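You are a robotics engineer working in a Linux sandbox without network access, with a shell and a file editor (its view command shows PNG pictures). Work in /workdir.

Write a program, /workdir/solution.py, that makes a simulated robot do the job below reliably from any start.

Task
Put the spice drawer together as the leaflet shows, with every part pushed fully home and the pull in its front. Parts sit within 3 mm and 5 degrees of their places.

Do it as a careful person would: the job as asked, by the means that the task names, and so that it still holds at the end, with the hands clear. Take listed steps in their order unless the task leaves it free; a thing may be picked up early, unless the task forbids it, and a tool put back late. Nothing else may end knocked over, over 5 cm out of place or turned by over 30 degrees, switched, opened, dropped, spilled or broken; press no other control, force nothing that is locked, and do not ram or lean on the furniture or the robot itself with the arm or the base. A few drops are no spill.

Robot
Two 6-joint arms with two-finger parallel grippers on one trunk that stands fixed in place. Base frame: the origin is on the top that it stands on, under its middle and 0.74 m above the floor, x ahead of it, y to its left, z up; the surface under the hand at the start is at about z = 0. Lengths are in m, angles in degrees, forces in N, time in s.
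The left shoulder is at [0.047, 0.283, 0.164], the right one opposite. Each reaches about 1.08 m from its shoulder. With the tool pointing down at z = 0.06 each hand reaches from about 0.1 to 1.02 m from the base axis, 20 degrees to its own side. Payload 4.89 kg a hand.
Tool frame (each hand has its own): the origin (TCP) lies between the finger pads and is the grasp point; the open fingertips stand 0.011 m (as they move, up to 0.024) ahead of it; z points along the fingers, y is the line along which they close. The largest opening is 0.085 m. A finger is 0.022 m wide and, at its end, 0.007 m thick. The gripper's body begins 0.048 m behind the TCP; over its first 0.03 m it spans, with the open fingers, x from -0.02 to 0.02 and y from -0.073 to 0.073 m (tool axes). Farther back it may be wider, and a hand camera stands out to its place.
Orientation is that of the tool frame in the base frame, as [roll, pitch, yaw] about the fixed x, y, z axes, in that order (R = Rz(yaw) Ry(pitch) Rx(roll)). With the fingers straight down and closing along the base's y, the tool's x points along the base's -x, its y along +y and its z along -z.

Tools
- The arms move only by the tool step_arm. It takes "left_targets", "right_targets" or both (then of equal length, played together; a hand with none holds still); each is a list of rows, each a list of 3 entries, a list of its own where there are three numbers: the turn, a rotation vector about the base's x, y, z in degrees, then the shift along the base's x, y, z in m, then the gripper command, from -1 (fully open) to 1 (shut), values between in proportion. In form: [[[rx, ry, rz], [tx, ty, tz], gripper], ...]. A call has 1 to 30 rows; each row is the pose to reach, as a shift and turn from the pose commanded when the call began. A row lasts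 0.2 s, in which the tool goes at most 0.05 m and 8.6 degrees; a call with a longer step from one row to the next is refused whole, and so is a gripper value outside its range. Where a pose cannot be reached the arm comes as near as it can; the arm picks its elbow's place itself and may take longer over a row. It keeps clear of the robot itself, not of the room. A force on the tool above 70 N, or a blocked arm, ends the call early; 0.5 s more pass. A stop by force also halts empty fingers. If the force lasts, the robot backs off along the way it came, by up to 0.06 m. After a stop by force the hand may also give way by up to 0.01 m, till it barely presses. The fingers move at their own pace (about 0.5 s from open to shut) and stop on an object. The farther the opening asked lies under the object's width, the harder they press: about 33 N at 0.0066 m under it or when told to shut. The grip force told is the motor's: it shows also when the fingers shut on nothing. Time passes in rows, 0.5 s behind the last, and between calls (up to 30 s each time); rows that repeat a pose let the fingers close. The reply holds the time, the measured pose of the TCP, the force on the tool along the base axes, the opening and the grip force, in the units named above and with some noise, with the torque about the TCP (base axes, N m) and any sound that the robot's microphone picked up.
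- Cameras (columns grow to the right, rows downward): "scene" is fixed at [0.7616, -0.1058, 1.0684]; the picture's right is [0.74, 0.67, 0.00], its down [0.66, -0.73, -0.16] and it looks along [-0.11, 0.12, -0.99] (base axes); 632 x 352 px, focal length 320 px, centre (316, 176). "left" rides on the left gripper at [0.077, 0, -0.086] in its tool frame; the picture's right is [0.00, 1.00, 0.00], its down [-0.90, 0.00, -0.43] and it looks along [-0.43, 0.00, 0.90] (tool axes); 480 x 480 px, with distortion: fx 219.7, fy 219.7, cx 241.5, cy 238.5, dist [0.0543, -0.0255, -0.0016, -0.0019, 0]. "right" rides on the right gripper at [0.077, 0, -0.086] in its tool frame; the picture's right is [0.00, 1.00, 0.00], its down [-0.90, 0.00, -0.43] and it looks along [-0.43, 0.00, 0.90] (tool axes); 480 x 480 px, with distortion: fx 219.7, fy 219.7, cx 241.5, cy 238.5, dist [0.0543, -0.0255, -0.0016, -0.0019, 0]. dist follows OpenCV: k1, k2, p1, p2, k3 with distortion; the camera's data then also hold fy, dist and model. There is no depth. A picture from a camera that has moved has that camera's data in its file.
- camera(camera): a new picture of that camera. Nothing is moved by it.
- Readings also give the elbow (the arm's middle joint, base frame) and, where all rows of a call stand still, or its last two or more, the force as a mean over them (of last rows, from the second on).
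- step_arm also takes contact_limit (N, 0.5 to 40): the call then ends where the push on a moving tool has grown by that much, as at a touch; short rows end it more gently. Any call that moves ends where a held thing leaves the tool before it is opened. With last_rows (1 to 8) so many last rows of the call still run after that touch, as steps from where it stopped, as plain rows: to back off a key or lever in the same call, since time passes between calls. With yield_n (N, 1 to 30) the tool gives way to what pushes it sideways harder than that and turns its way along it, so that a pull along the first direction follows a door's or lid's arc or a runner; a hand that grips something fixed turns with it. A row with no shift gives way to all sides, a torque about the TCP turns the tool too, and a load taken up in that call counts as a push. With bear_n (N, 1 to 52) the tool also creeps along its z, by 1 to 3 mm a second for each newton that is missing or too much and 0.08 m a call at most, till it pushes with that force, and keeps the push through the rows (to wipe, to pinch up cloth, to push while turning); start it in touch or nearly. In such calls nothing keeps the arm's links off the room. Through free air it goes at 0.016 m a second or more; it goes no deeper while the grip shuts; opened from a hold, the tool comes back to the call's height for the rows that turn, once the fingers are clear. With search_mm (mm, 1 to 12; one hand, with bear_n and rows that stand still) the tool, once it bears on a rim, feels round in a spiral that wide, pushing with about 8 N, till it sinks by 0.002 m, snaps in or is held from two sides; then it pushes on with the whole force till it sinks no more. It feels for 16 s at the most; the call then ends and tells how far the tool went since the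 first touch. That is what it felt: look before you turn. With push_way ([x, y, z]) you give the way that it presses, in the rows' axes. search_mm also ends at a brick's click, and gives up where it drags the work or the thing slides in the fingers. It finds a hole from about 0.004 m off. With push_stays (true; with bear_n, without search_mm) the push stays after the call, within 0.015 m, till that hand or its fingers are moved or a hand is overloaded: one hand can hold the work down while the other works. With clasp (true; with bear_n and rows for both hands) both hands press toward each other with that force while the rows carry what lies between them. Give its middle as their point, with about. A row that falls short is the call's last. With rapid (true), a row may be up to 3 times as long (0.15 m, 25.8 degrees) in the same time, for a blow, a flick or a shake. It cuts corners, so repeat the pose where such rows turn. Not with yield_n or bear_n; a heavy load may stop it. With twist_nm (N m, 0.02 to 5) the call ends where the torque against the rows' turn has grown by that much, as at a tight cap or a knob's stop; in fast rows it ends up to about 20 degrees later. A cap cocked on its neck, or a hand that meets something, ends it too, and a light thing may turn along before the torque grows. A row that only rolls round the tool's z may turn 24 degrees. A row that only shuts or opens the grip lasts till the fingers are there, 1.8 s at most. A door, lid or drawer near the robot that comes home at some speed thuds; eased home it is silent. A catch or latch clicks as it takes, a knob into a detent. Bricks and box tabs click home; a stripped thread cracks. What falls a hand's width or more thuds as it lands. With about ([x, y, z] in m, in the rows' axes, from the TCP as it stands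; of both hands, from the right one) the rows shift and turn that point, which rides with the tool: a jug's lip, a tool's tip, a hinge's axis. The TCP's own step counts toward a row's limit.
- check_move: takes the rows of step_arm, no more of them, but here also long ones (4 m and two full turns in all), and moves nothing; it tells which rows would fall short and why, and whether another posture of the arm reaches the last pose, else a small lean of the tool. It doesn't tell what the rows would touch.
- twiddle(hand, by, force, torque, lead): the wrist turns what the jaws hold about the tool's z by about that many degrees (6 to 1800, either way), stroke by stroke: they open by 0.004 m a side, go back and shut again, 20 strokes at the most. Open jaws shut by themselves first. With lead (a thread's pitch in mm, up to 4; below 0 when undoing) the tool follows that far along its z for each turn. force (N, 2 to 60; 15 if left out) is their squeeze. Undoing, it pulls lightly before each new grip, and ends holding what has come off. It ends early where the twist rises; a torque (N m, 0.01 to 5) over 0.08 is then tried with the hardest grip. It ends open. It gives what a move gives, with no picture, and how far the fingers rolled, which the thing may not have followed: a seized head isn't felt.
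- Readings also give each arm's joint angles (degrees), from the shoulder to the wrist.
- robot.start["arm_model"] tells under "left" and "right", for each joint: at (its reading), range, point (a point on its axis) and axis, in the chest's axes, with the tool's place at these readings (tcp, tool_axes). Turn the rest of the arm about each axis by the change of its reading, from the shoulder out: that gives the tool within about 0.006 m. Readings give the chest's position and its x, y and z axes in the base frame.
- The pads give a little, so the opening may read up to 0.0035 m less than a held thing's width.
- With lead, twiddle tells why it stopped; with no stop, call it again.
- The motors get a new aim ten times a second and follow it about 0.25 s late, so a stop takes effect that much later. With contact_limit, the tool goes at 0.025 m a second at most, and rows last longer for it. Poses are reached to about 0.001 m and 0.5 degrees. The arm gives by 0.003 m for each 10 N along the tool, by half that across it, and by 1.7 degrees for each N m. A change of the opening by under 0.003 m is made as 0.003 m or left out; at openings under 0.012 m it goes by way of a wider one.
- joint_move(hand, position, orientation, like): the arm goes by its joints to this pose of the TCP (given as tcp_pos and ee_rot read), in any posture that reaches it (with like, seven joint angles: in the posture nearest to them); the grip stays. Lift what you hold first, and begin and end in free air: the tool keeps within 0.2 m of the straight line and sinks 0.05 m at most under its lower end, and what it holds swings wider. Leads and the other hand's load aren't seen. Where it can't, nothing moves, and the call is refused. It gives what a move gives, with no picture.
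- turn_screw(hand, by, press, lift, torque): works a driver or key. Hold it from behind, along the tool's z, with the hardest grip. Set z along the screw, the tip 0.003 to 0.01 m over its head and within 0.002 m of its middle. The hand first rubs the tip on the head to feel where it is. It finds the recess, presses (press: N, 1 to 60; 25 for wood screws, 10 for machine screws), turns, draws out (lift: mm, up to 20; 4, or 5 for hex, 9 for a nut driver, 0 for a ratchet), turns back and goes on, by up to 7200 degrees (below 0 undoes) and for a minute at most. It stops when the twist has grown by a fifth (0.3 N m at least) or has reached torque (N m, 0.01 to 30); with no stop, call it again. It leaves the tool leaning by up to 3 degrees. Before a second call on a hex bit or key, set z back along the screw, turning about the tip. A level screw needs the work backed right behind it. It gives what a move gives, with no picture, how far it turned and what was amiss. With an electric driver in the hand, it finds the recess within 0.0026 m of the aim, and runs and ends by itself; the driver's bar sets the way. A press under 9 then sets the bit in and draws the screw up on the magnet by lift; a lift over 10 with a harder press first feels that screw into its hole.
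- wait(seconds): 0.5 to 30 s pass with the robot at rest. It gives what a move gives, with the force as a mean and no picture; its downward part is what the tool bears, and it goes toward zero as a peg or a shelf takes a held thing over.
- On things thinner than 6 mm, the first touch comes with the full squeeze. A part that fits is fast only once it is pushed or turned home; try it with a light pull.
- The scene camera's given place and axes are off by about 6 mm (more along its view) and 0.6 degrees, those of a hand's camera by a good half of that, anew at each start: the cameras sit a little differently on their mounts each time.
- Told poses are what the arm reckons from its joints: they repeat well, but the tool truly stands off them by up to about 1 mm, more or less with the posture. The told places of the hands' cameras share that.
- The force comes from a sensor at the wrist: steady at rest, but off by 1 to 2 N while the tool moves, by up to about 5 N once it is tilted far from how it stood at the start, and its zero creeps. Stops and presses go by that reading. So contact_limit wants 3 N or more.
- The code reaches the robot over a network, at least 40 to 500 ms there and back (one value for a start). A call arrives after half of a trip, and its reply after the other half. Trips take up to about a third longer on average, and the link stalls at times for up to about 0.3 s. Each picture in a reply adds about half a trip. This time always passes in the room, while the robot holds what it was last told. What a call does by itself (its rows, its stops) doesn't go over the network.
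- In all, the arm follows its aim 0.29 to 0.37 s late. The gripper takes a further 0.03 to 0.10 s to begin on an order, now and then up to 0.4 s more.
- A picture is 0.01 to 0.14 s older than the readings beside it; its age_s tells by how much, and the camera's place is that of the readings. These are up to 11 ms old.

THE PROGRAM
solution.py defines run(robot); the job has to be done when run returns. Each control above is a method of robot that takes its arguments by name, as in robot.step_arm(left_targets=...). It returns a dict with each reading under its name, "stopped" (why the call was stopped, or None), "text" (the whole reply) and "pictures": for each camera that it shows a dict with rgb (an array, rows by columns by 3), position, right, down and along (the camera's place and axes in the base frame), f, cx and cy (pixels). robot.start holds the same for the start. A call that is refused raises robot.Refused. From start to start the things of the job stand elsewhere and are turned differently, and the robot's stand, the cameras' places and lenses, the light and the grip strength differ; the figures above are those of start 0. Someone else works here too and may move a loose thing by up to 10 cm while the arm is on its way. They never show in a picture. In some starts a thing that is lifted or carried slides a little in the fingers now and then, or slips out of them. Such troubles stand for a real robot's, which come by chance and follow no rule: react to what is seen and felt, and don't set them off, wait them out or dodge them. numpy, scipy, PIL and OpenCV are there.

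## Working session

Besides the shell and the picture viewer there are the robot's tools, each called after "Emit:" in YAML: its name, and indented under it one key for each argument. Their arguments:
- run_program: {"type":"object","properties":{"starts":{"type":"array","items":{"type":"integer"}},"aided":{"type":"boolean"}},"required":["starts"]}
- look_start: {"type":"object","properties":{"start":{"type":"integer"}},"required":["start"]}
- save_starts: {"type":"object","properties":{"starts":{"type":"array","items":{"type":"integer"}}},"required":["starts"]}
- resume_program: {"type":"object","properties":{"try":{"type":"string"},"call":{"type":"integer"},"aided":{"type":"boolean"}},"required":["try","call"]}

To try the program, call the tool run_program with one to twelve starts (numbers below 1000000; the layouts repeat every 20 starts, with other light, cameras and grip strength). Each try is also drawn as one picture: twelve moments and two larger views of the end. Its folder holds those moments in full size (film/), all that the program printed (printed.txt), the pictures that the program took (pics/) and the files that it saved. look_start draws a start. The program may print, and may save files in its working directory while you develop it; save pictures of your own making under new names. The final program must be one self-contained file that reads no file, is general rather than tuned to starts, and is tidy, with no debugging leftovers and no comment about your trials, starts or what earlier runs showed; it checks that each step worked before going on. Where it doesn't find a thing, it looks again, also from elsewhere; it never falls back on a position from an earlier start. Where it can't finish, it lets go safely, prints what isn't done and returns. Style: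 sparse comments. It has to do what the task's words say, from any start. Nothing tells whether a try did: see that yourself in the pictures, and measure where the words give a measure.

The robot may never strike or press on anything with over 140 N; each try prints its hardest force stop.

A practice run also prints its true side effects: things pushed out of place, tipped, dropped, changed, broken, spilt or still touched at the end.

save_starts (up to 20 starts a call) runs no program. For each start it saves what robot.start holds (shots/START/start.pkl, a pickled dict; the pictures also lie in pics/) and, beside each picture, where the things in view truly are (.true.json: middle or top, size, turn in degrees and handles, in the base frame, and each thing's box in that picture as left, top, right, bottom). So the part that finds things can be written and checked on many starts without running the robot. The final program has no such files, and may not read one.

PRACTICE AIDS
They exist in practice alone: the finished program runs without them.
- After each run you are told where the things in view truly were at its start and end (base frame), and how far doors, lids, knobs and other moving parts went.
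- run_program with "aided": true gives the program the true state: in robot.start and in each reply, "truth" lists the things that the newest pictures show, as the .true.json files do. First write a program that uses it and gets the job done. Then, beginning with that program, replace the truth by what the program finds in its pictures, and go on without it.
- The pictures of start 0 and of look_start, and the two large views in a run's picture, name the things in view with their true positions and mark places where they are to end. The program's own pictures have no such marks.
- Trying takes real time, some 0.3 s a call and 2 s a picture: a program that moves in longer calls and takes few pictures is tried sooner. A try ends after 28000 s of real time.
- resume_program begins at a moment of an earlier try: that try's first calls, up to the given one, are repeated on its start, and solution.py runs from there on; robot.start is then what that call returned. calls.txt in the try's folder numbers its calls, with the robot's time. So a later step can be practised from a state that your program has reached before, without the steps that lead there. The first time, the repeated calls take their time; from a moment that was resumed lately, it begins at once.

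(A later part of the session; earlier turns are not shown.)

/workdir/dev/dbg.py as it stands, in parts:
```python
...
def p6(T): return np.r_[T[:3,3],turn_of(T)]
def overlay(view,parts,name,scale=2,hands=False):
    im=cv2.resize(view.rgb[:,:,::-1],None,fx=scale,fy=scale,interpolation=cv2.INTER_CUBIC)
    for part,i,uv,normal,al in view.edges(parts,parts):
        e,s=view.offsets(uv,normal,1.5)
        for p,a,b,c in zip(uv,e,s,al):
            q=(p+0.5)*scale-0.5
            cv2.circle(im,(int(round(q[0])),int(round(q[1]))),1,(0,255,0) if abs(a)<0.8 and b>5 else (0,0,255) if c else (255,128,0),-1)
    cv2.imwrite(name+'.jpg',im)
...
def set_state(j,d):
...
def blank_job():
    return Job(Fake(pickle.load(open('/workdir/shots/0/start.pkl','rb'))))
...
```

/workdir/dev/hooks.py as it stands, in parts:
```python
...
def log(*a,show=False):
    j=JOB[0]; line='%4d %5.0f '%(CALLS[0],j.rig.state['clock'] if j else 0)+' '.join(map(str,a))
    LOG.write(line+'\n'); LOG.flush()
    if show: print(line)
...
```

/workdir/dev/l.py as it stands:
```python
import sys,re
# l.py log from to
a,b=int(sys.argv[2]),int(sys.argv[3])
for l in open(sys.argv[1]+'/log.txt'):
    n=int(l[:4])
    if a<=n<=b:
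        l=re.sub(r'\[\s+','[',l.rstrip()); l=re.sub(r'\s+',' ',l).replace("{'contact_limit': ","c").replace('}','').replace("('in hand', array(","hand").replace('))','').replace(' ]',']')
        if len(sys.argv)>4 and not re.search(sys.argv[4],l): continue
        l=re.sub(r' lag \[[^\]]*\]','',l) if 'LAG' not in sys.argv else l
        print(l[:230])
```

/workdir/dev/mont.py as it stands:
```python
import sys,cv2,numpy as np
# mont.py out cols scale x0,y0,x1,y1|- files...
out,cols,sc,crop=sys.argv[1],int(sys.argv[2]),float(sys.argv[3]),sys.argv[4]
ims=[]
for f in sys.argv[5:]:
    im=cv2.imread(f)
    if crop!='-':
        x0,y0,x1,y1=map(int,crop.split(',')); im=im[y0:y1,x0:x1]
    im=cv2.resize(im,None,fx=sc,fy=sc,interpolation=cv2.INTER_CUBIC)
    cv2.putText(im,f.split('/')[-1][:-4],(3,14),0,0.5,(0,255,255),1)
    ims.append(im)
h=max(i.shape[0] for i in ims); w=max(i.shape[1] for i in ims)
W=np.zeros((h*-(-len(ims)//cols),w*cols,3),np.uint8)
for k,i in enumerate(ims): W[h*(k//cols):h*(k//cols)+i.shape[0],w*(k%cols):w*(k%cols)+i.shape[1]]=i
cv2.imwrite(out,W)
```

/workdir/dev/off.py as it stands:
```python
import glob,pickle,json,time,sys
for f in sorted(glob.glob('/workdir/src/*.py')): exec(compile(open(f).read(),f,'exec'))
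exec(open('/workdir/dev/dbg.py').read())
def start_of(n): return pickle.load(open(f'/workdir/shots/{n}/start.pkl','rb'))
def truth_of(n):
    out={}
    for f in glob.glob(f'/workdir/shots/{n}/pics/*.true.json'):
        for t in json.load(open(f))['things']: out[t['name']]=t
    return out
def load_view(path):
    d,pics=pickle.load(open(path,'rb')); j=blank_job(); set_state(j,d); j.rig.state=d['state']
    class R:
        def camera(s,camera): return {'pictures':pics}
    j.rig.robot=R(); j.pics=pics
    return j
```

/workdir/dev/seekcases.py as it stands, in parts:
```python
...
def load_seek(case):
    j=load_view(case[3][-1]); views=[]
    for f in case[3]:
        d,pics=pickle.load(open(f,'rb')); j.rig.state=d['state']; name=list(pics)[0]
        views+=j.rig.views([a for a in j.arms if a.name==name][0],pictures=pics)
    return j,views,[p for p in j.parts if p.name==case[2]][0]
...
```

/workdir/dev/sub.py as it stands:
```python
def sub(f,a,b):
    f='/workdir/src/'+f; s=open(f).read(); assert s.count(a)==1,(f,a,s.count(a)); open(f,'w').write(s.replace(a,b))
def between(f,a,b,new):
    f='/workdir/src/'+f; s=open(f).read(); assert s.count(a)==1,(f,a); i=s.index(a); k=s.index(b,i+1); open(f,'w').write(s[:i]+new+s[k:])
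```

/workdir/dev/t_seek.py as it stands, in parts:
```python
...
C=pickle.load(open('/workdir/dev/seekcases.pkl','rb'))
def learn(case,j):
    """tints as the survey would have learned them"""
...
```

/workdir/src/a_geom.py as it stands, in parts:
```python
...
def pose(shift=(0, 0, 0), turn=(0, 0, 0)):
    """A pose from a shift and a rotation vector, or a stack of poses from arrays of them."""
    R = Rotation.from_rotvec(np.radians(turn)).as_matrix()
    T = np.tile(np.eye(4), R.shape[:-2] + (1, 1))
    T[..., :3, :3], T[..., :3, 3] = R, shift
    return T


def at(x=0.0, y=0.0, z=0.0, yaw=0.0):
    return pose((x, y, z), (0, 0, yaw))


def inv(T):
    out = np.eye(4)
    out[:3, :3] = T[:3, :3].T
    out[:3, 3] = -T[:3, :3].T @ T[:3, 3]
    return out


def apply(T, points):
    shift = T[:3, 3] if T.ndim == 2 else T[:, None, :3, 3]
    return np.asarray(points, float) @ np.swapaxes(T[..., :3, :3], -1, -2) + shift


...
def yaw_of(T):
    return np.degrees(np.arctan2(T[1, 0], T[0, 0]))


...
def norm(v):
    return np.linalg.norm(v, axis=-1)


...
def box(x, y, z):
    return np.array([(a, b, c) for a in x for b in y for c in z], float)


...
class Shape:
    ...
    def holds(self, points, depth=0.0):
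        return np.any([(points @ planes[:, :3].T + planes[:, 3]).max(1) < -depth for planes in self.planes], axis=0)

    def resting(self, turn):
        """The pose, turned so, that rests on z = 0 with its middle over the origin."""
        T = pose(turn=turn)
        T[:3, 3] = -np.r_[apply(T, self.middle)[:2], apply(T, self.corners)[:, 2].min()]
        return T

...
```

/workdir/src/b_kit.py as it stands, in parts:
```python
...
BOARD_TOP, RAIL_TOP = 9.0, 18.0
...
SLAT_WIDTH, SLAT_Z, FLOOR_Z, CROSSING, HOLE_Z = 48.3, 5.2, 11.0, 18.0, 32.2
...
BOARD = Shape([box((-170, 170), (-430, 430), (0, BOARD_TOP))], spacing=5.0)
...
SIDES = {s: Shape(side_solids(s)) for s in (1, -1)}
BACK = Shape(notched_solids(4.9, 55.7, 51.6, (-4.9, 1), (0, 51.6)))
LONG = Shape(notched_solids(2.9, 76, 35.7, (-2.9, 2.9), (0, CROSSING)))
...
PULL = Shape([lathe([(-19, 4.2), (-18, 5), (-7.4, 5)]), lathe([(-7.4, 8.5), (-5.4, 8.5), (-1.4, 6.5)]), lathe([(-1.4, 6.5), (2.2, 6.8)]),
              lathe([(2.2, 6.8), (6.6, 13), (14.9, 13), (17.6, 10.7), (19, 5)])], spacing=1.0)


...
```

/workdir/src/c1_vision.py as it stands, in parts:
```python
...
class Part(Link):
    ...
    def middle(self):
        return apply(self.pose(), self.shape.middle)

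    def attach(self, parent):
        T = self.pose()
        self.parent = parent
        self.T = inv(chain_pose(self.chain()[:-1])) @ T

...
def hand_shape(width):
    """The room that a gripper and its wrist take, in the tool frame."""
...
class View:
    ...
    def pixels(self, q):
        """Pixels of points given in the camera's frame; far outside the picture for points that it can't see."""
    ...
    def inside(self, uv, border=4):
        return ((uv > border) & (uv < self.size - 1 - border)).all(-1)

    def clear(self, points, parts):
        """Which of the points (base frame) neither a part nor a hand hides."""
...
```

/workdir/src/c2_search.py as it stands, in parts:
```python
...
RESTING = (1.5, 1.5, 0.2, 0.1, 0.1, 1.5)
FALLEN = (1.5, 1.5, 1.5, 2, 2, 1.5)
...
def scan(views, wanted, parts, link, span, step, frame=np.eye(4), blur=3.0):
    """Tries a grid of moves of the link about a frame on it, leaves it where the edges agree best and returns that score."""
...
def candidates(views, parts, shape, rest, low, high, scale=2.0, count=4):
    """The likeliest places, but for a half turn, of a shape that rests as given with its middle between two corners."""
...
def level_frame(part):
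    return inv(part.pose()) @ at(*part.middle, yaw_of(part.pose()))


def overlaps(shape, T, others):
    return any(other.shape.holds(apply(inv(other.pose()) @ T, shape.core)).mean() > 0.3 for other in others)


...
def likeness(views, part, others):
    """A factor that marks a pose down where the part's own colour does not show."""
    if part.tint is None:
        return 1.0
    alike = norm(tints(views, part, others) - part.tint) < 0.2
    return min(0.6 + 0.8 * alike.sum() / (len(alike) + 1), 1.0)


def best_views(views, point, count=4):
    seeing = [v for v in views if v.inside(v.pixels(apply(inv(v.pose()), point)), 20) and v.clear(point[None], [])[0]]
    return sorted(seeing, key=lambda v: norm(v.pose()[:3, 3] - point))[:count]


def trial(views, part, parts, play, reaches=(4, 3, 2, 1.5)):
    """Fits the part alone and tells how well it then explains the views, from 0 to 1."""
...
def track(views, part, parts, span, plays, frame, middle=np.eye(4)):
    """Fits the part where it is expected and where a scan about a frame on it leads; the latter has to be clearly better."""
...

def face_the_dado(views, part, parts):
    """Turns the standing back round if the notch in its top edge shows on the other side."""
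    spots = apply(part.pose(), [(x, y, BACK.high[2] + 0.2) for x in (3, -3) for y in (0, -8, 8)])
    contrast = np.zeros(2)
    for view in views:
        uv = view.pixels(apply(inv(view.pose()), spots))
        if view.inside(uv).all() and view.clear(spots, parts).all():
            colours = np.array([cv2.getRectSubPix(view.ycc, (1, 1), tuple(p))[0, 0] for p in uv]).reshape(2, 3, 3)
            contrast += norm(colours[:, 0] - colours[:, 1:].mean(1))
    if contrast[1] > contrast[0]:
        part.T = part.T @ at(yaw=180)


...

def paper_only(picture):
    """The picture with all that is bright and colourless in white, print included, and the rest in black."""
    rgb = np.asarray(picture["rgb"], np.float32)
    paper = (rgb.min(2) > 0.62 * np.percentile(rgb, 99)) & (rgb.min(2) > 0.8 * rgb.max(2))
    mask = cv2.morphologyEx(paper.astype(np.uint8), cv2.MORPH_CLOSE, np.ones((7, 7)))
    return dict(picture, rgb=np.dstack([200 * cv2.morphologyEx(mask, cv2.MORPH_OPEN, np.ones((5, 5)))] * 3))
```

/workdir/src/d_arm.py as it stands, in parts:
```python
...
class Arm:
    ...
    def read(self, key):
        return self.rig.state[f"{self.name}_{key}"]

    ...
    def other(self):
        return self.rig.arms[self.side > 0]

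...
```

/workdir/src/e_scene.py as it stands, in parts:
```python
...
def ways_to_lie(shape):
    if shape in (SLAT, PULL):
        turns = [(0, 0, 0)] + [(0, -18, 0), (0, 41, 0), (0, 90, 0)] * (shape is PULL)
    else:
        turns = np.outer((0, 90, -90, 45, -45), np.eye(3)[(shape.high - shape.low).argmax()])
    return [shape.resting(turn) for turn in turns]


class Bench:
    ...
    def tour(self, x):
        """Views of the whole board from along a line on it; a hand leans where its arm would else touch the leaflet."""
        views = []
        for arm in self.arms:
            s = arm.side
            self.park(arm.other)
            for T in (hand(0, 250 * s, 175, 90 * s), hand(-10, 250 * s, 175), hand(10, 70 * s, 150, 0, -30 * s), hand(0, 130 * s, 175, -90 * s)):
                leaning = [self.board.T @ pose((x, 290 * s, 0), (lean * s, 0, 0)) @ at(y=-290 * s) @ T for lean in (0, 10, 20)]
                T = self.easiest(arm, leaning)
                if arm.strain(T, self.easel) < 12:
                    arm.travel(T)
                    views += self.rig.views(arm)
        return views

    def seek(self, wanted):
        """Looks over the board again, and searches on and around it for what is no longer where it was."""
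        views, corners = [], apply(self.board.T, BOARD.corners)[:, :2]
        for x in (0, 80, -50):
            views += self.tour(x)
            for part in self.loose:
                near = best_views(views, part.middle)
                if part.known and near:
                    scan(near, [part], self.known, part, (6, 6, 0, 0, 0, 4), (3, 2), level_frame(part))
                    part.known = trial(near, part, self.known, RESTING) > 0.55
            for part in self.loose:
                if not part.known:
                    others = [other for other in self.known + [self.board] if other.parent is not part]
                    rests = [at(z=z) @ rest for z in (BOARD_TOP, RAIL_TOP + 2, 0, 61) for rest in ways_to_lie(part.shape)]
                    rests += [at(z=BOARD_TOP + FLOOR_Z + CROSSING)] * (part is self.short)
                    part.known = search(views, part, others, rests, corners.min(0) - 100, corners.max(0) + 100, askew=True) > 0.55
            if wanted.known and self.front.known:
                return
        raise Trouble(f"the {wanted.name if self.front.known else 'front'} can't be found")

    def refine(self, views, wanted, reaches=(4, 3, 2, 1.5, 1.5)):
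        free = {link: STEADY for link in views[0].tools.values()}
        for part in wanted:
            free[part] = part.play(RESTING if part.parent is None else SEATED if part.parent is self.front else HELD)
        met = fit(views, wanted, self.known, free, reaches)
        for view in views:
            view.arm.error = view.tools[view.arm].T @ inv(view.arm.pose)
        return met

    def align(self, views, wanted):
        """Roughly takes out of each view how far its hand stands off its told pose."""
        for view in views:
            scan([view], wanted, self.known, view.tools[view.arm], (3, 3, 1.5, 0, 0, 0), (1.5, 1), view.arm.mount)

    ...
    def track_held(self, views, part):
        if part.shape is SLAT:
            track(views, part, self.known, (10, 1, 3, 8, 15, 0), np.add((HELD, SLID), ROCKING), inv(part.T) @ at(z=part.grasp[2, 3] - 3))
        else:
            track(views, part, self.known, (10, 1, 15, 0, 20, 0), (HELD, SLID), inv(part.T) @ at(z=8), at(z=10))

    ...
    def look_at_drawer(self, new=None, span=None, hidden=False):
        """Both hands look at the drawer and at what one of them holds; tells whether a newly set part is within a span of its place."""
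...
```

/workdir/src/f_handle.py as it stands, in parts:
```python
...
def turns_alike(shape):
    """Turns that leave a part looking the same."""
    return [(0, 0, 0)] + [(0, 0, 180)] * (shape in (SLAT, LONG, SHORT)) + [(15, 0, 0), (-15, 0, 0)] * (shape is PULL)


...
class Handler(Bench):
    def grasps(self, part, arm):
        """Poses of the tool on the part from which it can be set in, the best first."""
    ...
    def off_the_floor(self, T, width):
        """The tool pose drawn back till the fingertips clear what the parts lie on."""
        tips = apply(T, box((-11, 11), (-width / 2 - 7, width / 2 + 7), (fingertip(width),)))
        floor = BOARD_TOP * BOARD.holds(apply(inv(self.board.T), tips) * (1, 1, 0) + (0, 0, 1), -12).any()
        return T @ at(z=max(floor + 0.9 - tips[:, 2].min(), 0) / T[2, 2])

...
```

```bash
cd /workdir; python3 dev/l.py runs/055_start149 256 259 | cut -c1-200;python3 dev/l.py runs/055_start149 318 325 | cut -c1-170; python3 dev/mont.py v/a.png 2 0.75 - runs/055_start142/v026_left.jpg runs/055_start149/v056_right.jpg
```

```text
 256 650 r 19 at [350.1 144.7 91.] F [-2. 0.6 0.6] M [-0.07 -0.25 0.] w 75.6
 257 650 look 56 back 0.93/236
 257 650 back [-150.17 141.87 19.09 -0.84 -106.06 -0.6]
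 258 651 r 1 at [353.1 146.4 83.7] F [-1.8 0.7 0.9] M [-0.07 -0.21 0.] w 75.6
 259 652 r 10 c6 at [354.3 145.5 81.2] F [-0.8 0.2 0.3] M [-0.01 -0.11 0.] w 75.6 stopped in row 3 (right hand): the force on the tool changed by as much as was asked; the commanded pose now lies on t
 259 652 TROUBLE the fingers met something beside the back
 259 652 SAVED s259
 259 652 INSTALL back 2
 318 785 look 75 front 0.93/410 | right side 0.90/644 | left side 0.87/643 | first slat 0.99/70 | second slat 0.99/71 | third slat 0.99/72
 318 785 front [72.19 -0.78 8.93 -0.01 0. -1.88]
 318 785 right side [0.2 -0.32 0.05 -0.15 -0.07 -0.22]
 318 785 left side [0.25 -0.1 0.01 -0.06 -0. 0.75]
 318 785 first slat [0.93 -0.15 0. 0.02 0.05 0.09]
 318 785 second slat [-0.37 -1.16 -0.01 0.02 0.05 0.06]
 318 785 third slat [0.24 -0. -0.03 0.02 0.05 -0.11]
 318 785 CHOOSE back right [27.53 -42.7 25.8 69.28 -69.28 -69.28] 51.6 24 True strain 2
 319 791 l 16 at [329.8 240. 639.9] F [0.2 -0.5 0.8] M [0.1 0. -0.03] w 0.0
 320 795 r 19 at [350.9 144.8 90.9] F [-1.6 0.3 0.5] M [0. -0.2 0.03] w 75.6
 321 795 look 76 back 0.93/236
 321 795 back [-150.68 141.51 20.14 -0.74 -106.13 -0.76]
 322 797 r 1 at [352.7 146. 82.6] F [-1.7 0.6 0.6] M [-0.06 -0.21 0.01] w 75.6
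 323 800 r 10 c6 at [364.9 146.1 40.3] F [-2.1 0.1 0.5] M [0.02 -0.29 0.03] w 75.6
 324 801 r 1 at [364.8 146.1 40.5] F [-2.1 0.5 1.3] M [-0.04 -0.18 -0.01] w 0.0
 325 803 r 1 at [365. 146.3 40.7] F [-1.7 0.7 1.4] M [-0.05 -0.2 0.01] w 16.0
 325 803 TROUBLE the fingers did not close on the back
 325 803 SAVED s325
 325 803 INSTALL back 4
```

View /workdir/v/a.png

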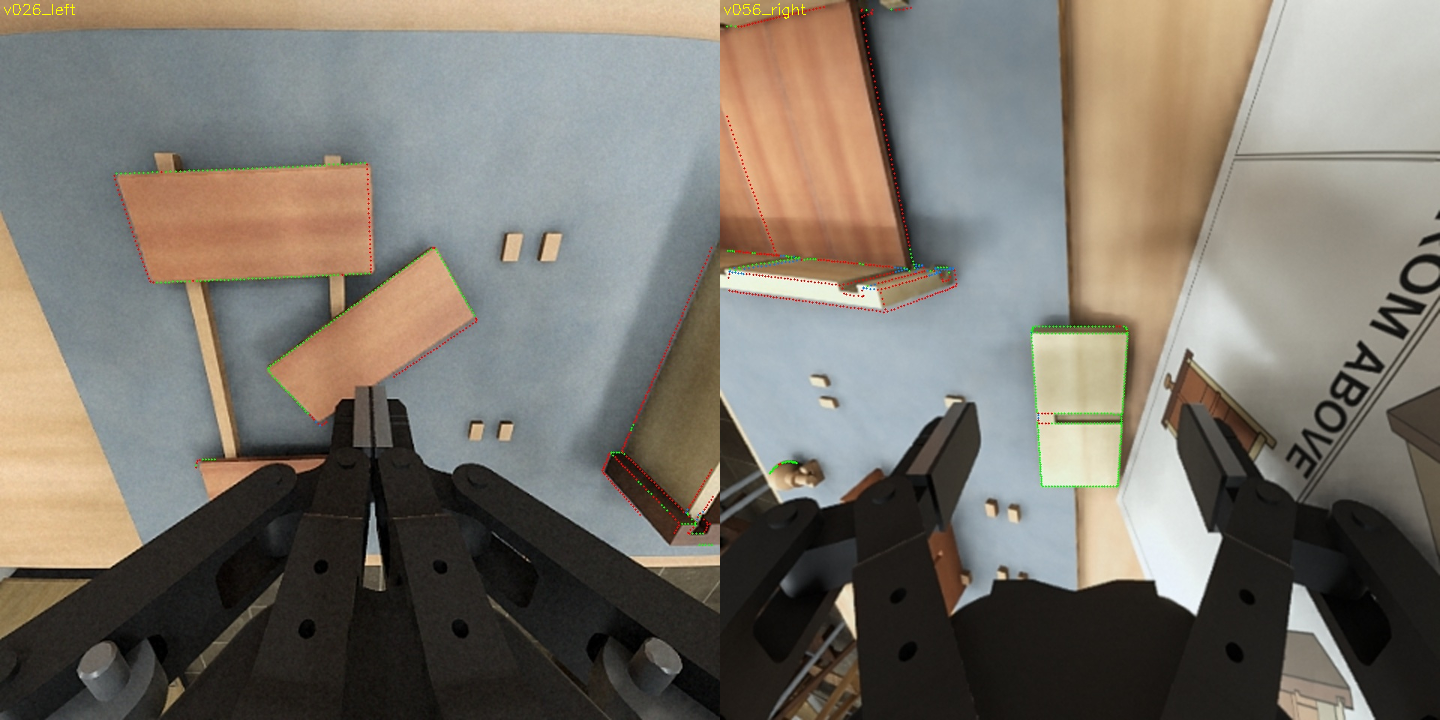

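```bash
cd /workdir; cat dev/seekcases.py dev/t_seek.py; cat > dev/t_why.py <<'E'
exec(open('/workdir/dev/off.py').read())
j=load_view('runs/'+sys.argv[1]+'.pkl'); part=[p for p in j.parts if p.name.startswith(sys.argv[2])][0]
print(p6(inv(j.board.T)@part.T))
around=j.around(part); arm=j.arms[1]
for g in j.grasps(part,arm):
  for turn in turns_alike(part.shape):
    T=j.off_the_floor(part.T@pose(turn=turn)@g,part.thickness)
    for sp in (0,9):
        q=apply(inv(T),around); h=hand_shape(part.thickness+sp).holds(q,-1.5)
        print(g[1,3],turn[2],sp,h.sum(),apply(inv(j.board.T),around[h]).mean(0) if h.any() else '',q[h].mean(0) if h.any() else '')
E
python3 dev/t_why.py 055_start142/v026 first | awk 'NR==1||$3==9'
```

```text
exec(open('/workdir/dev/off.py').read())
import re,os
NAMES={'right side':'right drawer side','left side':'left drawer side','front':'front','back':'back','long divider':'long','short divider':'short','pull':'pull'}
def seek_cases(pattern):
    """(run, call, part, view numbers, logged result)"""
    out=[]
    for r in sorted(glob.glob('/workdir/runs/'+pattern)):
        if not os.path.exists(r+'/log.txt'): continue
        vs=sorted(glob.glob(r+'/v[0-9]*.pkl')); clocks=None
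        for l in open(r+'/log.txt'):
            m=re.match(r'\s*(\d+)\s+(\d+) search (.*?) (\d\.\d\d) .*mid \[(.*)\]',l)
            if m and int(m.group(1))>26:
                if clocks is None: clocks=[(lambda d:(d[0]['state']['clock'],len(d[1])))(pickle.load(open(v,'rb'))) for v in vs]
                t=int(m.group(2)); last=max(i for i,c in enumerate(clocks) if c[0]<=t+0.6)
                first=last
                while first>0 and clocks[first-1][1]==1 and clocks[first][0]-clocks[first-1][0]<16 and last-first<7: first-=1
                out.append((r,int(m.group(1)),m.group(3),vs[first:last+1],float(m.group(4)),np.array(m.group(5).split(),float)))
    return out
def load_seek(case):
    j=load_view(case[3][-1]); views=[]
    for f in case[3]:
        d,pics=pickle.load(open(f,'rb')); j.rig.state=d['state']; name=list(pics)[0]
        views+=j.rig.views([a for a in j.arms if a.name==name][0],pictures=pics)
    return j,views,[p for p in j.parts if p.name==case[2]][0]
if __name__=='__main__':
    C=seek_cases('03[3-9]_*')+seek_cases('04*')
    pickle.dump(C,open('/workdir/dev/seekcases.pkl','wb'))
    for i,c in enumerate(C): print(i,c[0][14:],c[1],c[2],len(c[3]),c[4],c[5])
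exec(open('/workdir/dev/seekcases.py').read().split("if __name__")[0])
from multiprocessing import Pool
C=pickle.load(open('/workdir/dev/seekcases.pkl','rb'))
def learn(case,j):
    """tints as the survey would have learned them"""
    r=case[0]; vs=sorted(glob.glob(r+'/v[0-9]*.pkl')); ss=sorted(glob.glob(r+'/s[0-9]*.pkl'))
    if not ss or int(ss[0][-7:-4])>30:
        r=[q for q in sorted(glob.glob('/workdir/runs/*_'+r.split('_')[-1])) if glob.glob(q+'/s02*.pkl')][0]; vs=sorted(glob.glob(r+'/v[0-9]*.pkl')); ss=sorted(glob.glob(r+'/s[0-9]*.pkl'))
    k=blank_job(); d=pickle.load(open(ss[0],'rb')); set_state(k,d); views=[]
    for f in vs[:8]:
        e,pics=pickle.load(open(f,'rb'))
        if e['state']['clock']>d['state']['clock']+0.5: break
        k.rig.state=e['state']; views+=k.rig.views([a for a in k.arms if a.name==list(pics)[0]][0],pictures=pics)
    for p,q in zip(j.parts,k.parts): p.tint=np.median(tints(best_views(views,q.middle),q,[]),0)
def one(i):
    j,views,part=load_seek(C[i]); part.known=False; part.attach(None); learn(C[i],j)
    corners = apply(j.board.T, BOARD.corners)[:, :2]
    for p in j.loose:
        near = best_views(views, p.middle)
        if p.known and near:
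            scan(near, [p], j.known, p, (6, 6, 0, 0, 0, 4), (3, 2), level_frame(p)); p.known = trial(near, p, j.known, RESTING) > 0.55
    t=time.time()
    others = [o for o in j.known + [j.board] if o.parent is not part]
    rests = [at(z=z) @ rest for z in (BOARD_TOP, RAIL_TOP + 2, 0, 61) for rest in ways_to_lie(part.shape)]
    s=search(views, part, others, rests, corners.min(0) - 100, corners.max(0) + 100, askew=True)
    near=best_views(views,part.middle); ims=[]
    out='%d %s %.2f (was %.2f) %s moved %.0f tilt %.0f alike %.2f %.0fs'%(i,part.name,s,C[i][4],part.middle.round(),norm(part.middle-C[i][5]),np.degrees(np.arccos(part.T[2,2])),(norm(tints(near,part,others)-part.tint)<0.2).mean(),time.time()-t)
    for v in near:
        overlay(v,j.known+[part],'/tmp/ov%d'%i,3); im=cv2.imread('/tmp/ov%d.jpg'%i); c=(3*v.pixels(apply(inv(v.pose()),part.middle))).astype(int)
        im=cv2.copyMakeBorder(im,240,240,240,240,0); ims.append(im[c[1]:c[1]+480,c[0]:c[0]+480])
    cv2.imwrite('/workdir/v/seek%d.jpg'%i,np.hstack(ims)); return out
if __name__=='__main__':
    with Pool(2) as P:
        for o in P.imap(one,list(map(int,sys.argv[1:])) or range(len(C))): print(o,flush=True)
[ -34.15 -245.24   17.34   -5.72   -2.49   35.61]
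0.0 0 9 19 [ -64.25 -260.93   18.95] [-4.57 33.59 16.14]
0.0 180 9 19 [ -64.25 -260.93   18.95] [  4.57 -33.59  16.14]
16.0 0 9 50 [ -73.49 -250.36   20.61] [-2.29 34.91 12.99]
16.0 180 9 3 [ -54.37 -264.04   17.48] [ 12.5  -27.38  18.55]
-16.0 0 9 3 [ -54.37 -264.04   17.48] [-12.5   27.38  18.55]
-16.0 180 9 50 [ -73.49 -250.36   20.61] [  2.29 -34.91  12.99]
30.0 0 9 32 [ -76.34 -245.7    20.89] [ 6.32 34.5  12.13]
30.0 180 9 0  
-30.0 0 9 0  
-30.0 180 9 32 [ -76.34 -245.7    20.89] [ -6.32 -34.5   12.13]
```

```bash
cd /workdir; python3 dev/t_why.py 055_start142/v026 first | awk '$3==0 && $2==0'; grep -l "def shove" bak/*/*.py; grep -h -A22 "def shove" $(grep -l "def shove" bak/*/*.py | tail -1) | cut -c1-170; for r in runs/0[345]*; do [ -f $r/log.txt ] && grep -q SHOVE $r/log.txt && echo $r $(grep -c SHOVE $r/log.txt) $(grep SHOVE $r/log.txt | awk '{print $4}' | uniq | tr '\n' ' ') $(grep -c bear_n $r/log.txt); done
```

```text
0.0 0 0 25 [ -55.5  -261.09   17.32] [ 0.45 26.59 18.39]
16.0 0 0 32 [ -70.97 -249.91   20.98] [-1.15 32.6  12.77]
-16.0 0 0 10 [ -52.45 -264.26   16.99] [-11.26  25.97  19.19]
30.0 0 0 18 [ -75.18 -244.62   21.61] [ 6.2  32.93 11.41]
-30.0 0 0 6 [   8.33 -259.21   17.85] [  5.94 -26.36  22.23]
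runs/041_start102 1 short 1
runs/042_start112 5 first second 5
runs/051_start134 2 pull 2
runs/055_start138 1 pull 1
runs/055_start142 7 first 7
runs/055_start144 1 back 1
runs/055_start145 1 pull 0
```

```bash
cd /workdir; python3 dev/l.py runs/042_start112 0 900 "SHOVE|bear_n|search" | cut -c1-135 | head -18; python3 dev/l.py runs/041_start102 0 900 "SHOVE|bear_n|search short" | cut -c1-135 | head
```

```text
 23 62 search right side 0.82 [54.28 160.51 8.56 -0.07 -0.01 -0.] mid [472.31 205.69 34.95]
 23 62 search left side 0.85 [54.22 -160.62 8.88 -0.1 -0.07 -0.01] mid [471.67 -115.41 34.89]
 23 62 search long divider 0.93 [-50.19 300.97 8.52 -0.03 -0.06 -179.99] mid [451.09 346.18 26.89]
 23 62 search front 0.94 [64.26 -0.09 8.74 -0.02 0.02 -0.02] mid [565.03 44.91 38.03]
 23 62 search back 0.94 [-110.5 291.28 8.51 -0.04 -0.02 -0.02] mid [390.76 336.59 34.79]
 23 62 search first slat 0.88 [-95.16 -300.97 17.97 0. -0.13 -177.05] mid [405.07 -255.69 20.88]
 23 62 search second slat 0.86 [-9.37 -301.3 17.9 0.07 0.1 177.96] mid [490.88 -256.17 20.84]
 23 62 search third slat 0.83 [75.9 -300.57 17.85 -0.13 0.03 2.04] mid [576.14 -255.58 20.83]
 23 62 search short divider 0.91 [10.03 290.97 8.49 0.02 0.08 179.95] mid [511.3 336.08 26.87]
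 23 62 search pull 0.86 [99.24 256.39 21.54 -0.05 0.02 0.22] mid [600.44 301.33 22.07]
 48 138 search right side 0.85 [54.24 125.99 13.71 89.91 4.91 4.86] mid [475.44 136.18 14.02]
 107 301 search left side 0.90 [56.63 -113.13 8.93 -0.11 0.03 1.69] mid [474.36 -70.51 35.09]
 159 451 search first slat 0.81 [-102.56 -253.37 18.27 -8.09 -5.24 2.87] mid [397.72 -207.85 21.15]
 185 533 search first slat 0.82 [-7.22 -304.36 8.91 0.03 0.07 178.] mid [493.29 -259.33 11.84]
 190 553 SHOVE first slat
 195 573 l 13 {'bear_n': 5 at [492.6 -319.4 44.8] F [-0.4 -0.3 0.9] M [0.04 -0.05 0.02] w 0.0
 217 623 search first slat 0.81 [174.33 -130.35 60.76 -0.06 -0.02 -0.19] mid [674.98 -85.54 63.89]
 243 700 search first slat 0.79 [-5.88 -328.39 8.93 0.03 0.09 178.4] mid [494.61 -283.37 11.84]
 580 1538 SHOVE short divider
 584 1552 l 13 {'bear_n': 5 at [618. 133. 38.1] F [-2.6 -0.4 3.1] M [0.05 -0.14 -0.03] w 0.0
 606 1598 search short divider 0.94 [27.05 131.63 11.75 46.13 81.2 -46.14] mid [586.77 111.68 11.72]
```

```bash
cd /workdir; sed -i "s/C=seek_cases('03\[3-9\]_\*')+seek_cases('04\*')/C=seek_cases('03[3-9]_*')+seek_cases('04*')+seek_cases('05*')/" dev/seekcases.py; python3 dev/seekcases.py > v/cases.txt; wc -l v/cases.txt; grep -E " (pull|back) " v/cases.txt | cut -c1-80 | awk '{k=$2" "$4; if (c[k]++<4) print}'; grep "055_start150" v/cases.txt | head -5 | cut -c1-80
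```

```text
202 v/cases.txt
22 040_start102 403 back 8 0.92 [450.75 163.16  34.75]
30 040_start103 342 back 8 0.91 [438.97 116.3   34.83]
86 051_start134 288 pull 8 0.35 [317.11 -93.23  34.45]
87 051_start134 306 pull 8 0.6 [640.94  50.74  24.47]
88 051_start134 332 pull 8 0.31 [555.    44.58  66.  ]
89 051_start134 350 pull 8 0.56 [642.07  49.4   21.99]
103 053_start134 255 pull 8 0.35 [562.18 181.32  28.  ]
104 053_start134 273 pull 8 0.75 [572.99 184.01  17.81]
105 054_start134 255 pull 8 0.75 [648.29 291.65  24.35]
108 055_start138 324 pull 8 0.69 [662.15 123.25  29.03]
109 055_start138 356 pull 8 0.45 [678.14 147.91  28.  ]
110 055_start138 374 pull 8 0.43 [672.3  147.08  20.1 ]
111 055_start138 392 pull 8 0.43 [672.3  147.08  20.1 ]
146 055_start144 294 back 8 0.83 [478.88 233.    24.12]
148 055_start144 326 back 8 0.83 [479.82 272.19  20.13]
153 055_start145 402 pull 8 0.42 [541.1  135.39  28.02]
154 055_start145 420 pull 8 0.52 [263.7  -89.01  71.42]
155 055_start145 438 pull 8 0.42 [542.01 135.19  27.99]
156 055_start145 456 pull 8 0.4 [542.03 135.86  28.01]
176 055_start149 249 back 8 0.88 [374.17 187.16  10.99]
200 055_start152 212 back 8 0.87 [364.94 297.95  17.59]
177 055_start150 49 right side 8 0.89 [525.73 168.44  35.01]
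178 055_start150 132 first slat 8 0.48 [726.08 174.79  63.88]
179 055_start150 150 first slat 8 0.43 [ 629.18 -258.34   11.85]
180 055_start150 168 first slat 8 0.47 [548.84   6.75  64.71]
181 055_start150 186 first slat 8 0.48 [ 764.34 -190.27   11.66]
```

```bash
cd /workdir; cat > dev/t_pull4.py <<'E'
exec(open('/workdir/dev/t_seek.py').read().split("def one")[0])
TR={103:(573,184,-18),104:(573,184,-18),109:(682,154,-18),110:(682,154,-18),111:(682,154,-18),153:(547,143,-18),154:(547,143,-18),155:(547,143,-18)}
def one(i):
    j,views,part=load_seek(C[i]); part.known=False; part.attach(None); learn(C[i],j)
    others=j.known+[j.board]; x,y,t=TR[i]; res=[]
    for yaw in range(0,360,20):
        rest=at(z=9)@PULL.resting((0,t,0)); part.T=at(x,y,0,yaw)@rest; near=best_views(views,part.middle)
        res.append((scan(near,[part],others+[part],part,(3,3,0,0,0,10),(3,5),inv(rest)),part.T))
    sc,part.T=max(res,key=lambda r:r[0]); s=trial(near,part,others+[part],RESTING); ims=[]
    for v in near:
        overlay(v,[part],'/tmp/ov%d'%i,5); im=cv2.imread('/tmp/ov%d.jpg'%i); c=(5*v.pixels(apply(inv(v.pose()),part.middle))).astype(int)
        im=cv2.copyMakeBorder(im,130,130,130,130,0); ims.append(im[c[1]:c[1]+260,c[0]:c[0]+260])
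    corners = apply(j.board.T, BOARD.corners)[:, :2]
    cs=candidates(views,others,PULL,rest,corners.min(0)-100,corners.max(0)+100,count=12)
    return '%d scan %.2f trial %.2f like %.2f %s yaw %.0f | cands %s'%(i,sc,s,likeness(near,part,others),part.middle.round(),yaw_of(part.T),[(k,int(norm(c[:2,3]-(x,y))),int(yaw_of(c))) for k,c in enumerate(cs) if norm(c[:2,3]-(x,y))<25]),np.hstack(ims)
if __name__=='__main__':
    with Pool(2) as P: R=P.map(one,list(TR))
    for r in R: print(r[0])
    cv2.imwrite('v/a.png',np.vstack([R[k][1] for k in (0,2,5)]))
E
time OMP_NUM_THREADS=1 python3 dev/t_pull4.py
```

```text
103 scan 0.56 trial 0.70 like 1.00 [573. 184.  19.] yaw -172 | cands [(5, 5, 170), (6, 19, 109)]
104 scan 0.53 trial 0.75 like 1.00 [573. 184.  19.] yaw -171 | cands [(0, 3, 170), (5, 20, 100), (6, 22, 19)]
109 scan 0.55 trial 0.78 like 1.00 [682. 154.  20.] yaw -123 | cands [(0, 9, 150), (4, 21, 59)]
110 scan 0.63 trial 0.79 like 1.00 [682. 154.  19.] yaw -124 | cands [(8, 14, 160), (9, 2, 100)]
111 scan 0.62 trial 0.83 like 1.00 [682. 154.  20.] yaw -123 | cands [(0, 8, 140), (2, 9, 29), (11, 20, 70)]
153 scan 0.52 trial 0.76 like 1.00 [547. 142.  19.] yaw -129 | cands [(2, 20, 59), (7, 1, 89), (11, 13, 160)]
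154 scan 0.52 trial 0.71 like 1.00 [546. 143.  19.] yaw -127 | cands [(1, 24, 70), (8, 9, 119)]
155 scan 0.48 trial 0.77 like 1.00 [547. 143.  20.] yaw -128 | cands [(1, 19, 59)]
real	0m11.237s
user	0m19.648s
sys	0m0.736s
```

View /workdir/v/a.png

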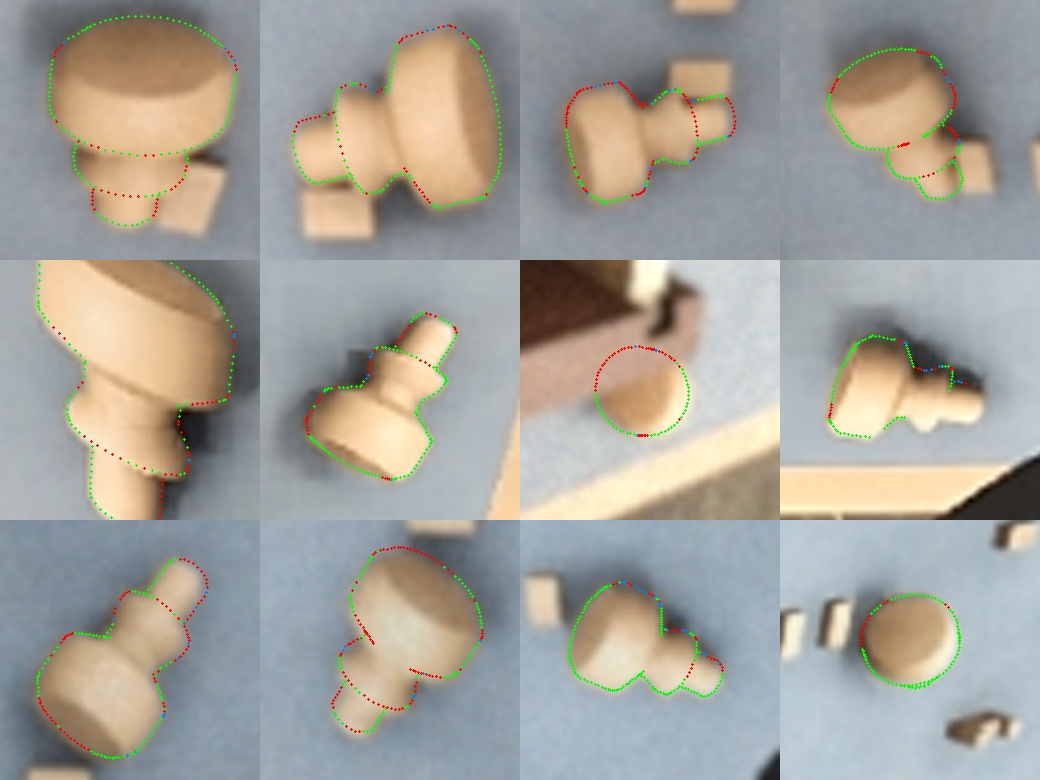

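```bash
cd /workdir; cp -r src bak/src_055; python3 - <<'E'
exec(open('dev/sub.py').read())
sub('b_kit.py',"(-4.9, 1), (0, 51.6)))","(-4.9, 1), (0, 51.6)) + [box((1, 4.9), (-3.45, 3.45), (0, 10.5))])")
between('c2_search.py',"def face_the_dado","def paper_only",'''def dado_contrast(views, part, others, T):
    """How clearly the open end of the dado shows if the back lies at T; a faint contrast is assumed for what can't be seen."""
    found = [8.0]
    for view, (x, z) in product(views, ((3, 51.8), (5.1, 47))):
        spots = apply(T, [(x, y, z) for y in (-8, 8, -3, -1.5, 0, 1.5, 3)])
        uv, eye = view.pixels(apply(inv(view.pose()), spots)), apply(inv(T), view.pose()[:3, 3]) - (x, 0, z)
        if view.inside(uv).all() and view.clear(spots, others).all() and eye[2 * (x < 4)] > 0.25 * norm(eye):
            colours = np.array([cv2.getRectSubPix(view.ycc, (1, 1), tuple(p))[0, 0] for p in uv])
            found.append(norm(colours[2:] - colours[:2].mean(0)).max() - norm(colours[0] - colours[1]))
    return np.mean(found)


def face_the_dado(views, part, others):
    """The back's outline is the same four ways round; turns it to where its dado shows."""
    middle = at(*BACK.middle)
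    turns = [middle @ pose(turn=turn) @ inv(middle) for turn in 180 * np.eye(4, 3, -1)]
    part.T = part.T @ max(turns, key=lambda turn: dado_contrast(views, part, others, part.pose() @ turn))


def about_the_head(found, rests):
    """The pull's outline tells where its head is far better than which way it points."""
    head = apply(found, PULL_HEAD)
    poses = [at(yaw=yaw) @ rest for rest in rests for yaw in range(0, 360, 20) if abs(apply(rest, PULL_HEAD)[2] - head[2]) < 6]
    return [at(*(head - apply(T, PULL_HEAD))[:2]) @ T for T in poses]


def search(views, part, others, rests, low, high, askew=False):
    """Puts the part where it explains the views best, and tells how sure that is, from 0 to 1."""
    def ranked(poses, turn):
        tries = []
        for part.T in poses:
            near = best_views(views, part.middle)
            if near and not overlaps(part.shape, part.T, others):
                score = scan(near, [part], parts, part, (3, 3, 0, 0, 0, turn), (3, turn), level_frame(part))
                tries.append((score * likeness(near, part, others), part.T, near))
        return sorted(tries, key=lambda t: -t[0])
    results, parts = [], others + [part]
    tries = ranked([place @ at(yaw=half) @ rest for rest in rests
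                    for place, half in product(candidates(views, others, part.shape, rest, low, high), (0, 180))], 2)
    if part.shape is PULL:
        tries = ranked([T for _, found, _ in tries[:5] for T in about_the_head(found, rests)], 7)
    for _, T, near in tries[:12 if askew else 6]:
        part.T = T
        results.append((trial(near, part, parts, RESTING) * likeness(near, part, others), part.T))
        if askew and max(r[0] for r in results) < 0.8:
            part.T = T
            for span in ((3, 3, 9, 20, 20, 0), (6, 6, 6, 4, 4, 4)):
                scan(near, [part], parts, part, span, (3, 4), level_frame(part))
            results.append((trial(near, part, parts, FALLEN) * likeness(near, part, others) - 0.04, part.T))
    sure, part.T = max((r for r in results if not overlaps(part.shape, r[1], others)), key=lambda r: r[0], default=(0.0, part.T))
    if part.shape is BACK:
        face_the_dado(best_views(views, part.middle, 8), part, others)
    return sure


''')
sub('b_kit.py',"(19, 5)])], spacing=1.0)","(19, 5)])], spacing=1.0)\nPULL_HEAD = (11, 0, 0)")
sub('e_scene.py',"""        views, corners = [], apply(self.board.T, BOARD.corners)[:, :2]
        for x in""","""        views = []
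        for x in""")
between('e_scene.py',"                    others = [other for other in self.known + [self.board]","            if wanted.known","                    part.known = self.hunt(views, part) > 0.55\n")
sub('e_scene.py',"    def refine(self",'''    def hunt(self, views, part):
        corners = apply(self.board.T, BOARD.corners)[:, :2]
        others = [other for other in self.known + [self.board] if other.parent is not part]
        rests = [at(z=z) @ rest for z in (BOARD_TOP, RAIL_TOP + 2, 0, 61) for rest in ways_to_lie(part.shape)]
        rests += [at(z=BOARD_TOP + FLOOR_Z + CROSSING)] * (part is self.short)
        return search(views, part, others, rests, corners.min(0) - 100, corners.max(0) + 100, askew=True)

    def refine(self''')
s=open('dev/t_seek.py').read()
i=s.index("    rests = "); k=s.index("    near=best_views(views,part.middle); ims")
open('dev/t_seek.py','w').write(s[:i]+"    s=j.hunt(views,part)\n"+s[k:])
E
cat > dev/t_dado.py <<'E'
exec(open('/workdir/dev/t_seek.py').read().split("def one")[0])
def scores(views,p,others):
    m=at(*BACK.middle)
    return np.array([dado_contrast(views,p,others,p.pose()@m@pose(turn=t)@inv(m)) for t in 180*np.eye(4,3,-1)]).round()
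def survey(r):
    vs=sorted(glob.glob(r+'/v[0-9]*.pkl')); ss=sorted(glob.glob(r+'/s[0-9]*.pkl'))
    k=blank_job(); d=pickle.load(open(ss[0],'rb')); set_state(k,d); views=[]
    for f in vs[:8]:
        e,pics=pickle.load(open(f,'rb'))
        if e['state']['clock']>d['state']['clock']+0.5: break
        k.rig.state=e['state']; views+=k.rig.views([a for a in k.arms if a.name==list(pics)[0]][0],pictures=pics)
    out=r[5:]+' survey %s'%scores(best_views(views,k.back.middle,8),k.back,[p for p in k.known if p is not k.back])
    n=0
    for f in vs[20:]:
        j=load_view(f)
        if len(j.pics)==2 and (j.back.parent is j.front or j.back.parent in j.arms) and n<4:
            n+=1; V=[]; _r=j.refine
            j.refine=lambda views,*a:(V.append(views),_r(views,*a))[1]
            try: j.look_at_drawer(*([j.back,(3,3,12,0,0,0)] if j.back.parent is j.front and j.long.parent is None else []))
            except Trouble: out+=' !'; continue
            out+=' %s%s'%('S' if j.back.parent is j.front else 'H',scores(V[-1],j.back,[p for p in j.known if p is not j.back]))
    return out
if __name__=='__main__':
    with Pool(2) as P:
        for o in P.imap(survey,sorted(glob.glob('runs/049*'))+['runs/055_start%d'%k for k in (139,140,146,144,152)]): print(o)
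E
time OMP_NUM_THREADS=1 python3 dev/t_dado.py
```

```text
049_start127 survey [88.  4.  8.  1.] H[ -3.   8.   8. -17.] S[77.  8.  8.  2.] S[8. 8. 8. 2.] S[78.  8.  8.  4.]
049_start128 survey [88. -1.  8.  2.] H[-17.   8.   8. -27.] S[76.  8.  8.  0.] S[ 8.  8.  8. 13.] S[64.  8.  8.  4.]
049_start131 survey [86.  5.  8.  0.] H[-12.   8.   8. -24.] S[57.  8.  8. -6.] S[37.  8.  8.  7.] S[45.  8.  8.  6.]
049_start133 survey [99.  6.  8. -1.] H[ -3.   8.   8. -12.] H[  1.   8.   8. -22.] S[54.  8.  8. -2.] S[8. 8. 8. 3.]
049_start134 survey [80.  4.  8. -2.] H[ -3.   8.   8. -20.] S[61.  8.  8. -4.] S[8. 8. 8. 5.] S[64.  8.  8.  3.]
049_start135 survey [101.   4.   8.  -1.] H[ -7.   8.   8. -17.] S[69.  8.  8. -1.] S[8. 8. 8. 1.] S[74.  8.  8.  3.]
049_start136 survey [87.  5.  8. -1.] H[ -4.   8.   8. -25.] S[ 43.   8.   8. -13.] S[ 8.  8.  8. -1.] S[71.  8.  8.  2.]
049_start137 survey [96.  1.  8. -1.] H[-11.   8.   8. -24.] S[68.  8.  8.  1.] S[8. 8. 8. 3.] S[77.  8.  8.  4.]
055_start139 survey [96.  3.  8.  1.] H[ -1.   8.   1. -16.] S[35.  8.  2. -7.] S[54.  8.  7.  0.] S[79.  8.  8.  2.]
055_start140 survey [69.  5.  8. -1.] H[ -5.   8.   8. -23.] S[63.  8.  8. -2.] S[60.  8.  8.  3.] S[41.  8.  8.  4.]
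055_start146 survey [78.  6.  8.  1.] H[9. 8. 8. 3.] S[62.  8.  8. -2.] S[8. 8. 8. 1.] S[53.  8.  8.  5.]
055_start144 survey [89.  4.  8.  0.] H[ 4.  0.  8. -6.] H[-11.   8.   8. -10.] H[-10.   8.   8.  -9.] H[-10.   8.   8. -13.]
055_start152 survey [73.  1.  8. -3.] H[-7.  8. 38. -9.] H[-20.   8.   8. -18.] S[4. 8. 8. 4.] S[4. 8. 8. 2.]
real	0m35.044s
user	1m2.465s
sys	0m1.292s
```

```bash
cd /workdir; cat > dev/t_dado2.py <<'E'
exec(open('/workdir/dev/t_dado.py').read().split("def survey")[0])
def one(i):
    j,views,part=load_seek(C[i]); part.known=False; part.attach(None); learn(C[i],j)
    s=j.hunt(views,part)
    return '%d %.2f %s x-axis %s top %s %s'%(i,s,part.middle.round(),part.T[:3,0],part.T[:3,2],scores(best_views(views,part.middle,8),part,j.known))
if __name__=='__main__':
    with Pool(2) as P:
        for o in P.imap(one,[146,148,176,200]): print(o)
    for r,a,b in (('055_start144',326,345),('055_start152',212,232),('055_start149',249,260)):
        for l in open('runs/'+r+'/log.txt'):
            m=re.match(r'\s*(\d+)\s+\d+ look (\d+) back',l)
            if m and a<int(m.group(1))<b:
                j=load_view('runs/%s/v%03d.pkl'%(r,int(m.group(2)))); p=j.back
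                views=j.rig.views(*[a for a in j.arms if a.name in j.pics])
                if len(views)==1: track(views, p, j.known, (15, 15, 0, 0, 0, 10), (RESTING, RESTING), level_frame(p))
                else: j.track_held(views,p); j.align(views,[p])
                j.refine(views,[p]); print(r,m.group(2),len(views),scores(views,p,[q for q in j.known if q is not p]))
E
time OMP_NUM_THREADS=1 python3 dev/t_dado2.py
```

```text
146 0.87 [479. 233.  24.] x-axis [ 0.43  0.   -0.9 ] top [ 0.9  -0.    0.43] [34.  8.  1. -0.]
148 0.77 [480. 272.  20.] x-axis [ 0.27  0.   -0.96] top [ 0.96 -0.    0.27] [13.  8.  2. -0.]
176 0.90 [374. 187.  11.] x-axis [-0.28  0.    0.96] top [-0.96  0.01 -0.28] [44.  1.  4.  8.]
200 0.90 [365. 298.  18.] x-axis [-0.16 -0.01  0.99] top [-0.99 -0.04 -0.16] [69.  2.  3.  8.]
055_start144 81 1 [4. 1. 8. 8.]
055_start144 82 2 [-1. -0.  8. -7.]
055_start152 50 1 [ 8.  8. 34.  1.]
055_start152 51 2 [-7.  8. 39. -9.]
055_start149 56 1 [58. -0.  8.  8.]
real	1m28.340s
user	2m30.692s
sys	0m3.382s
```

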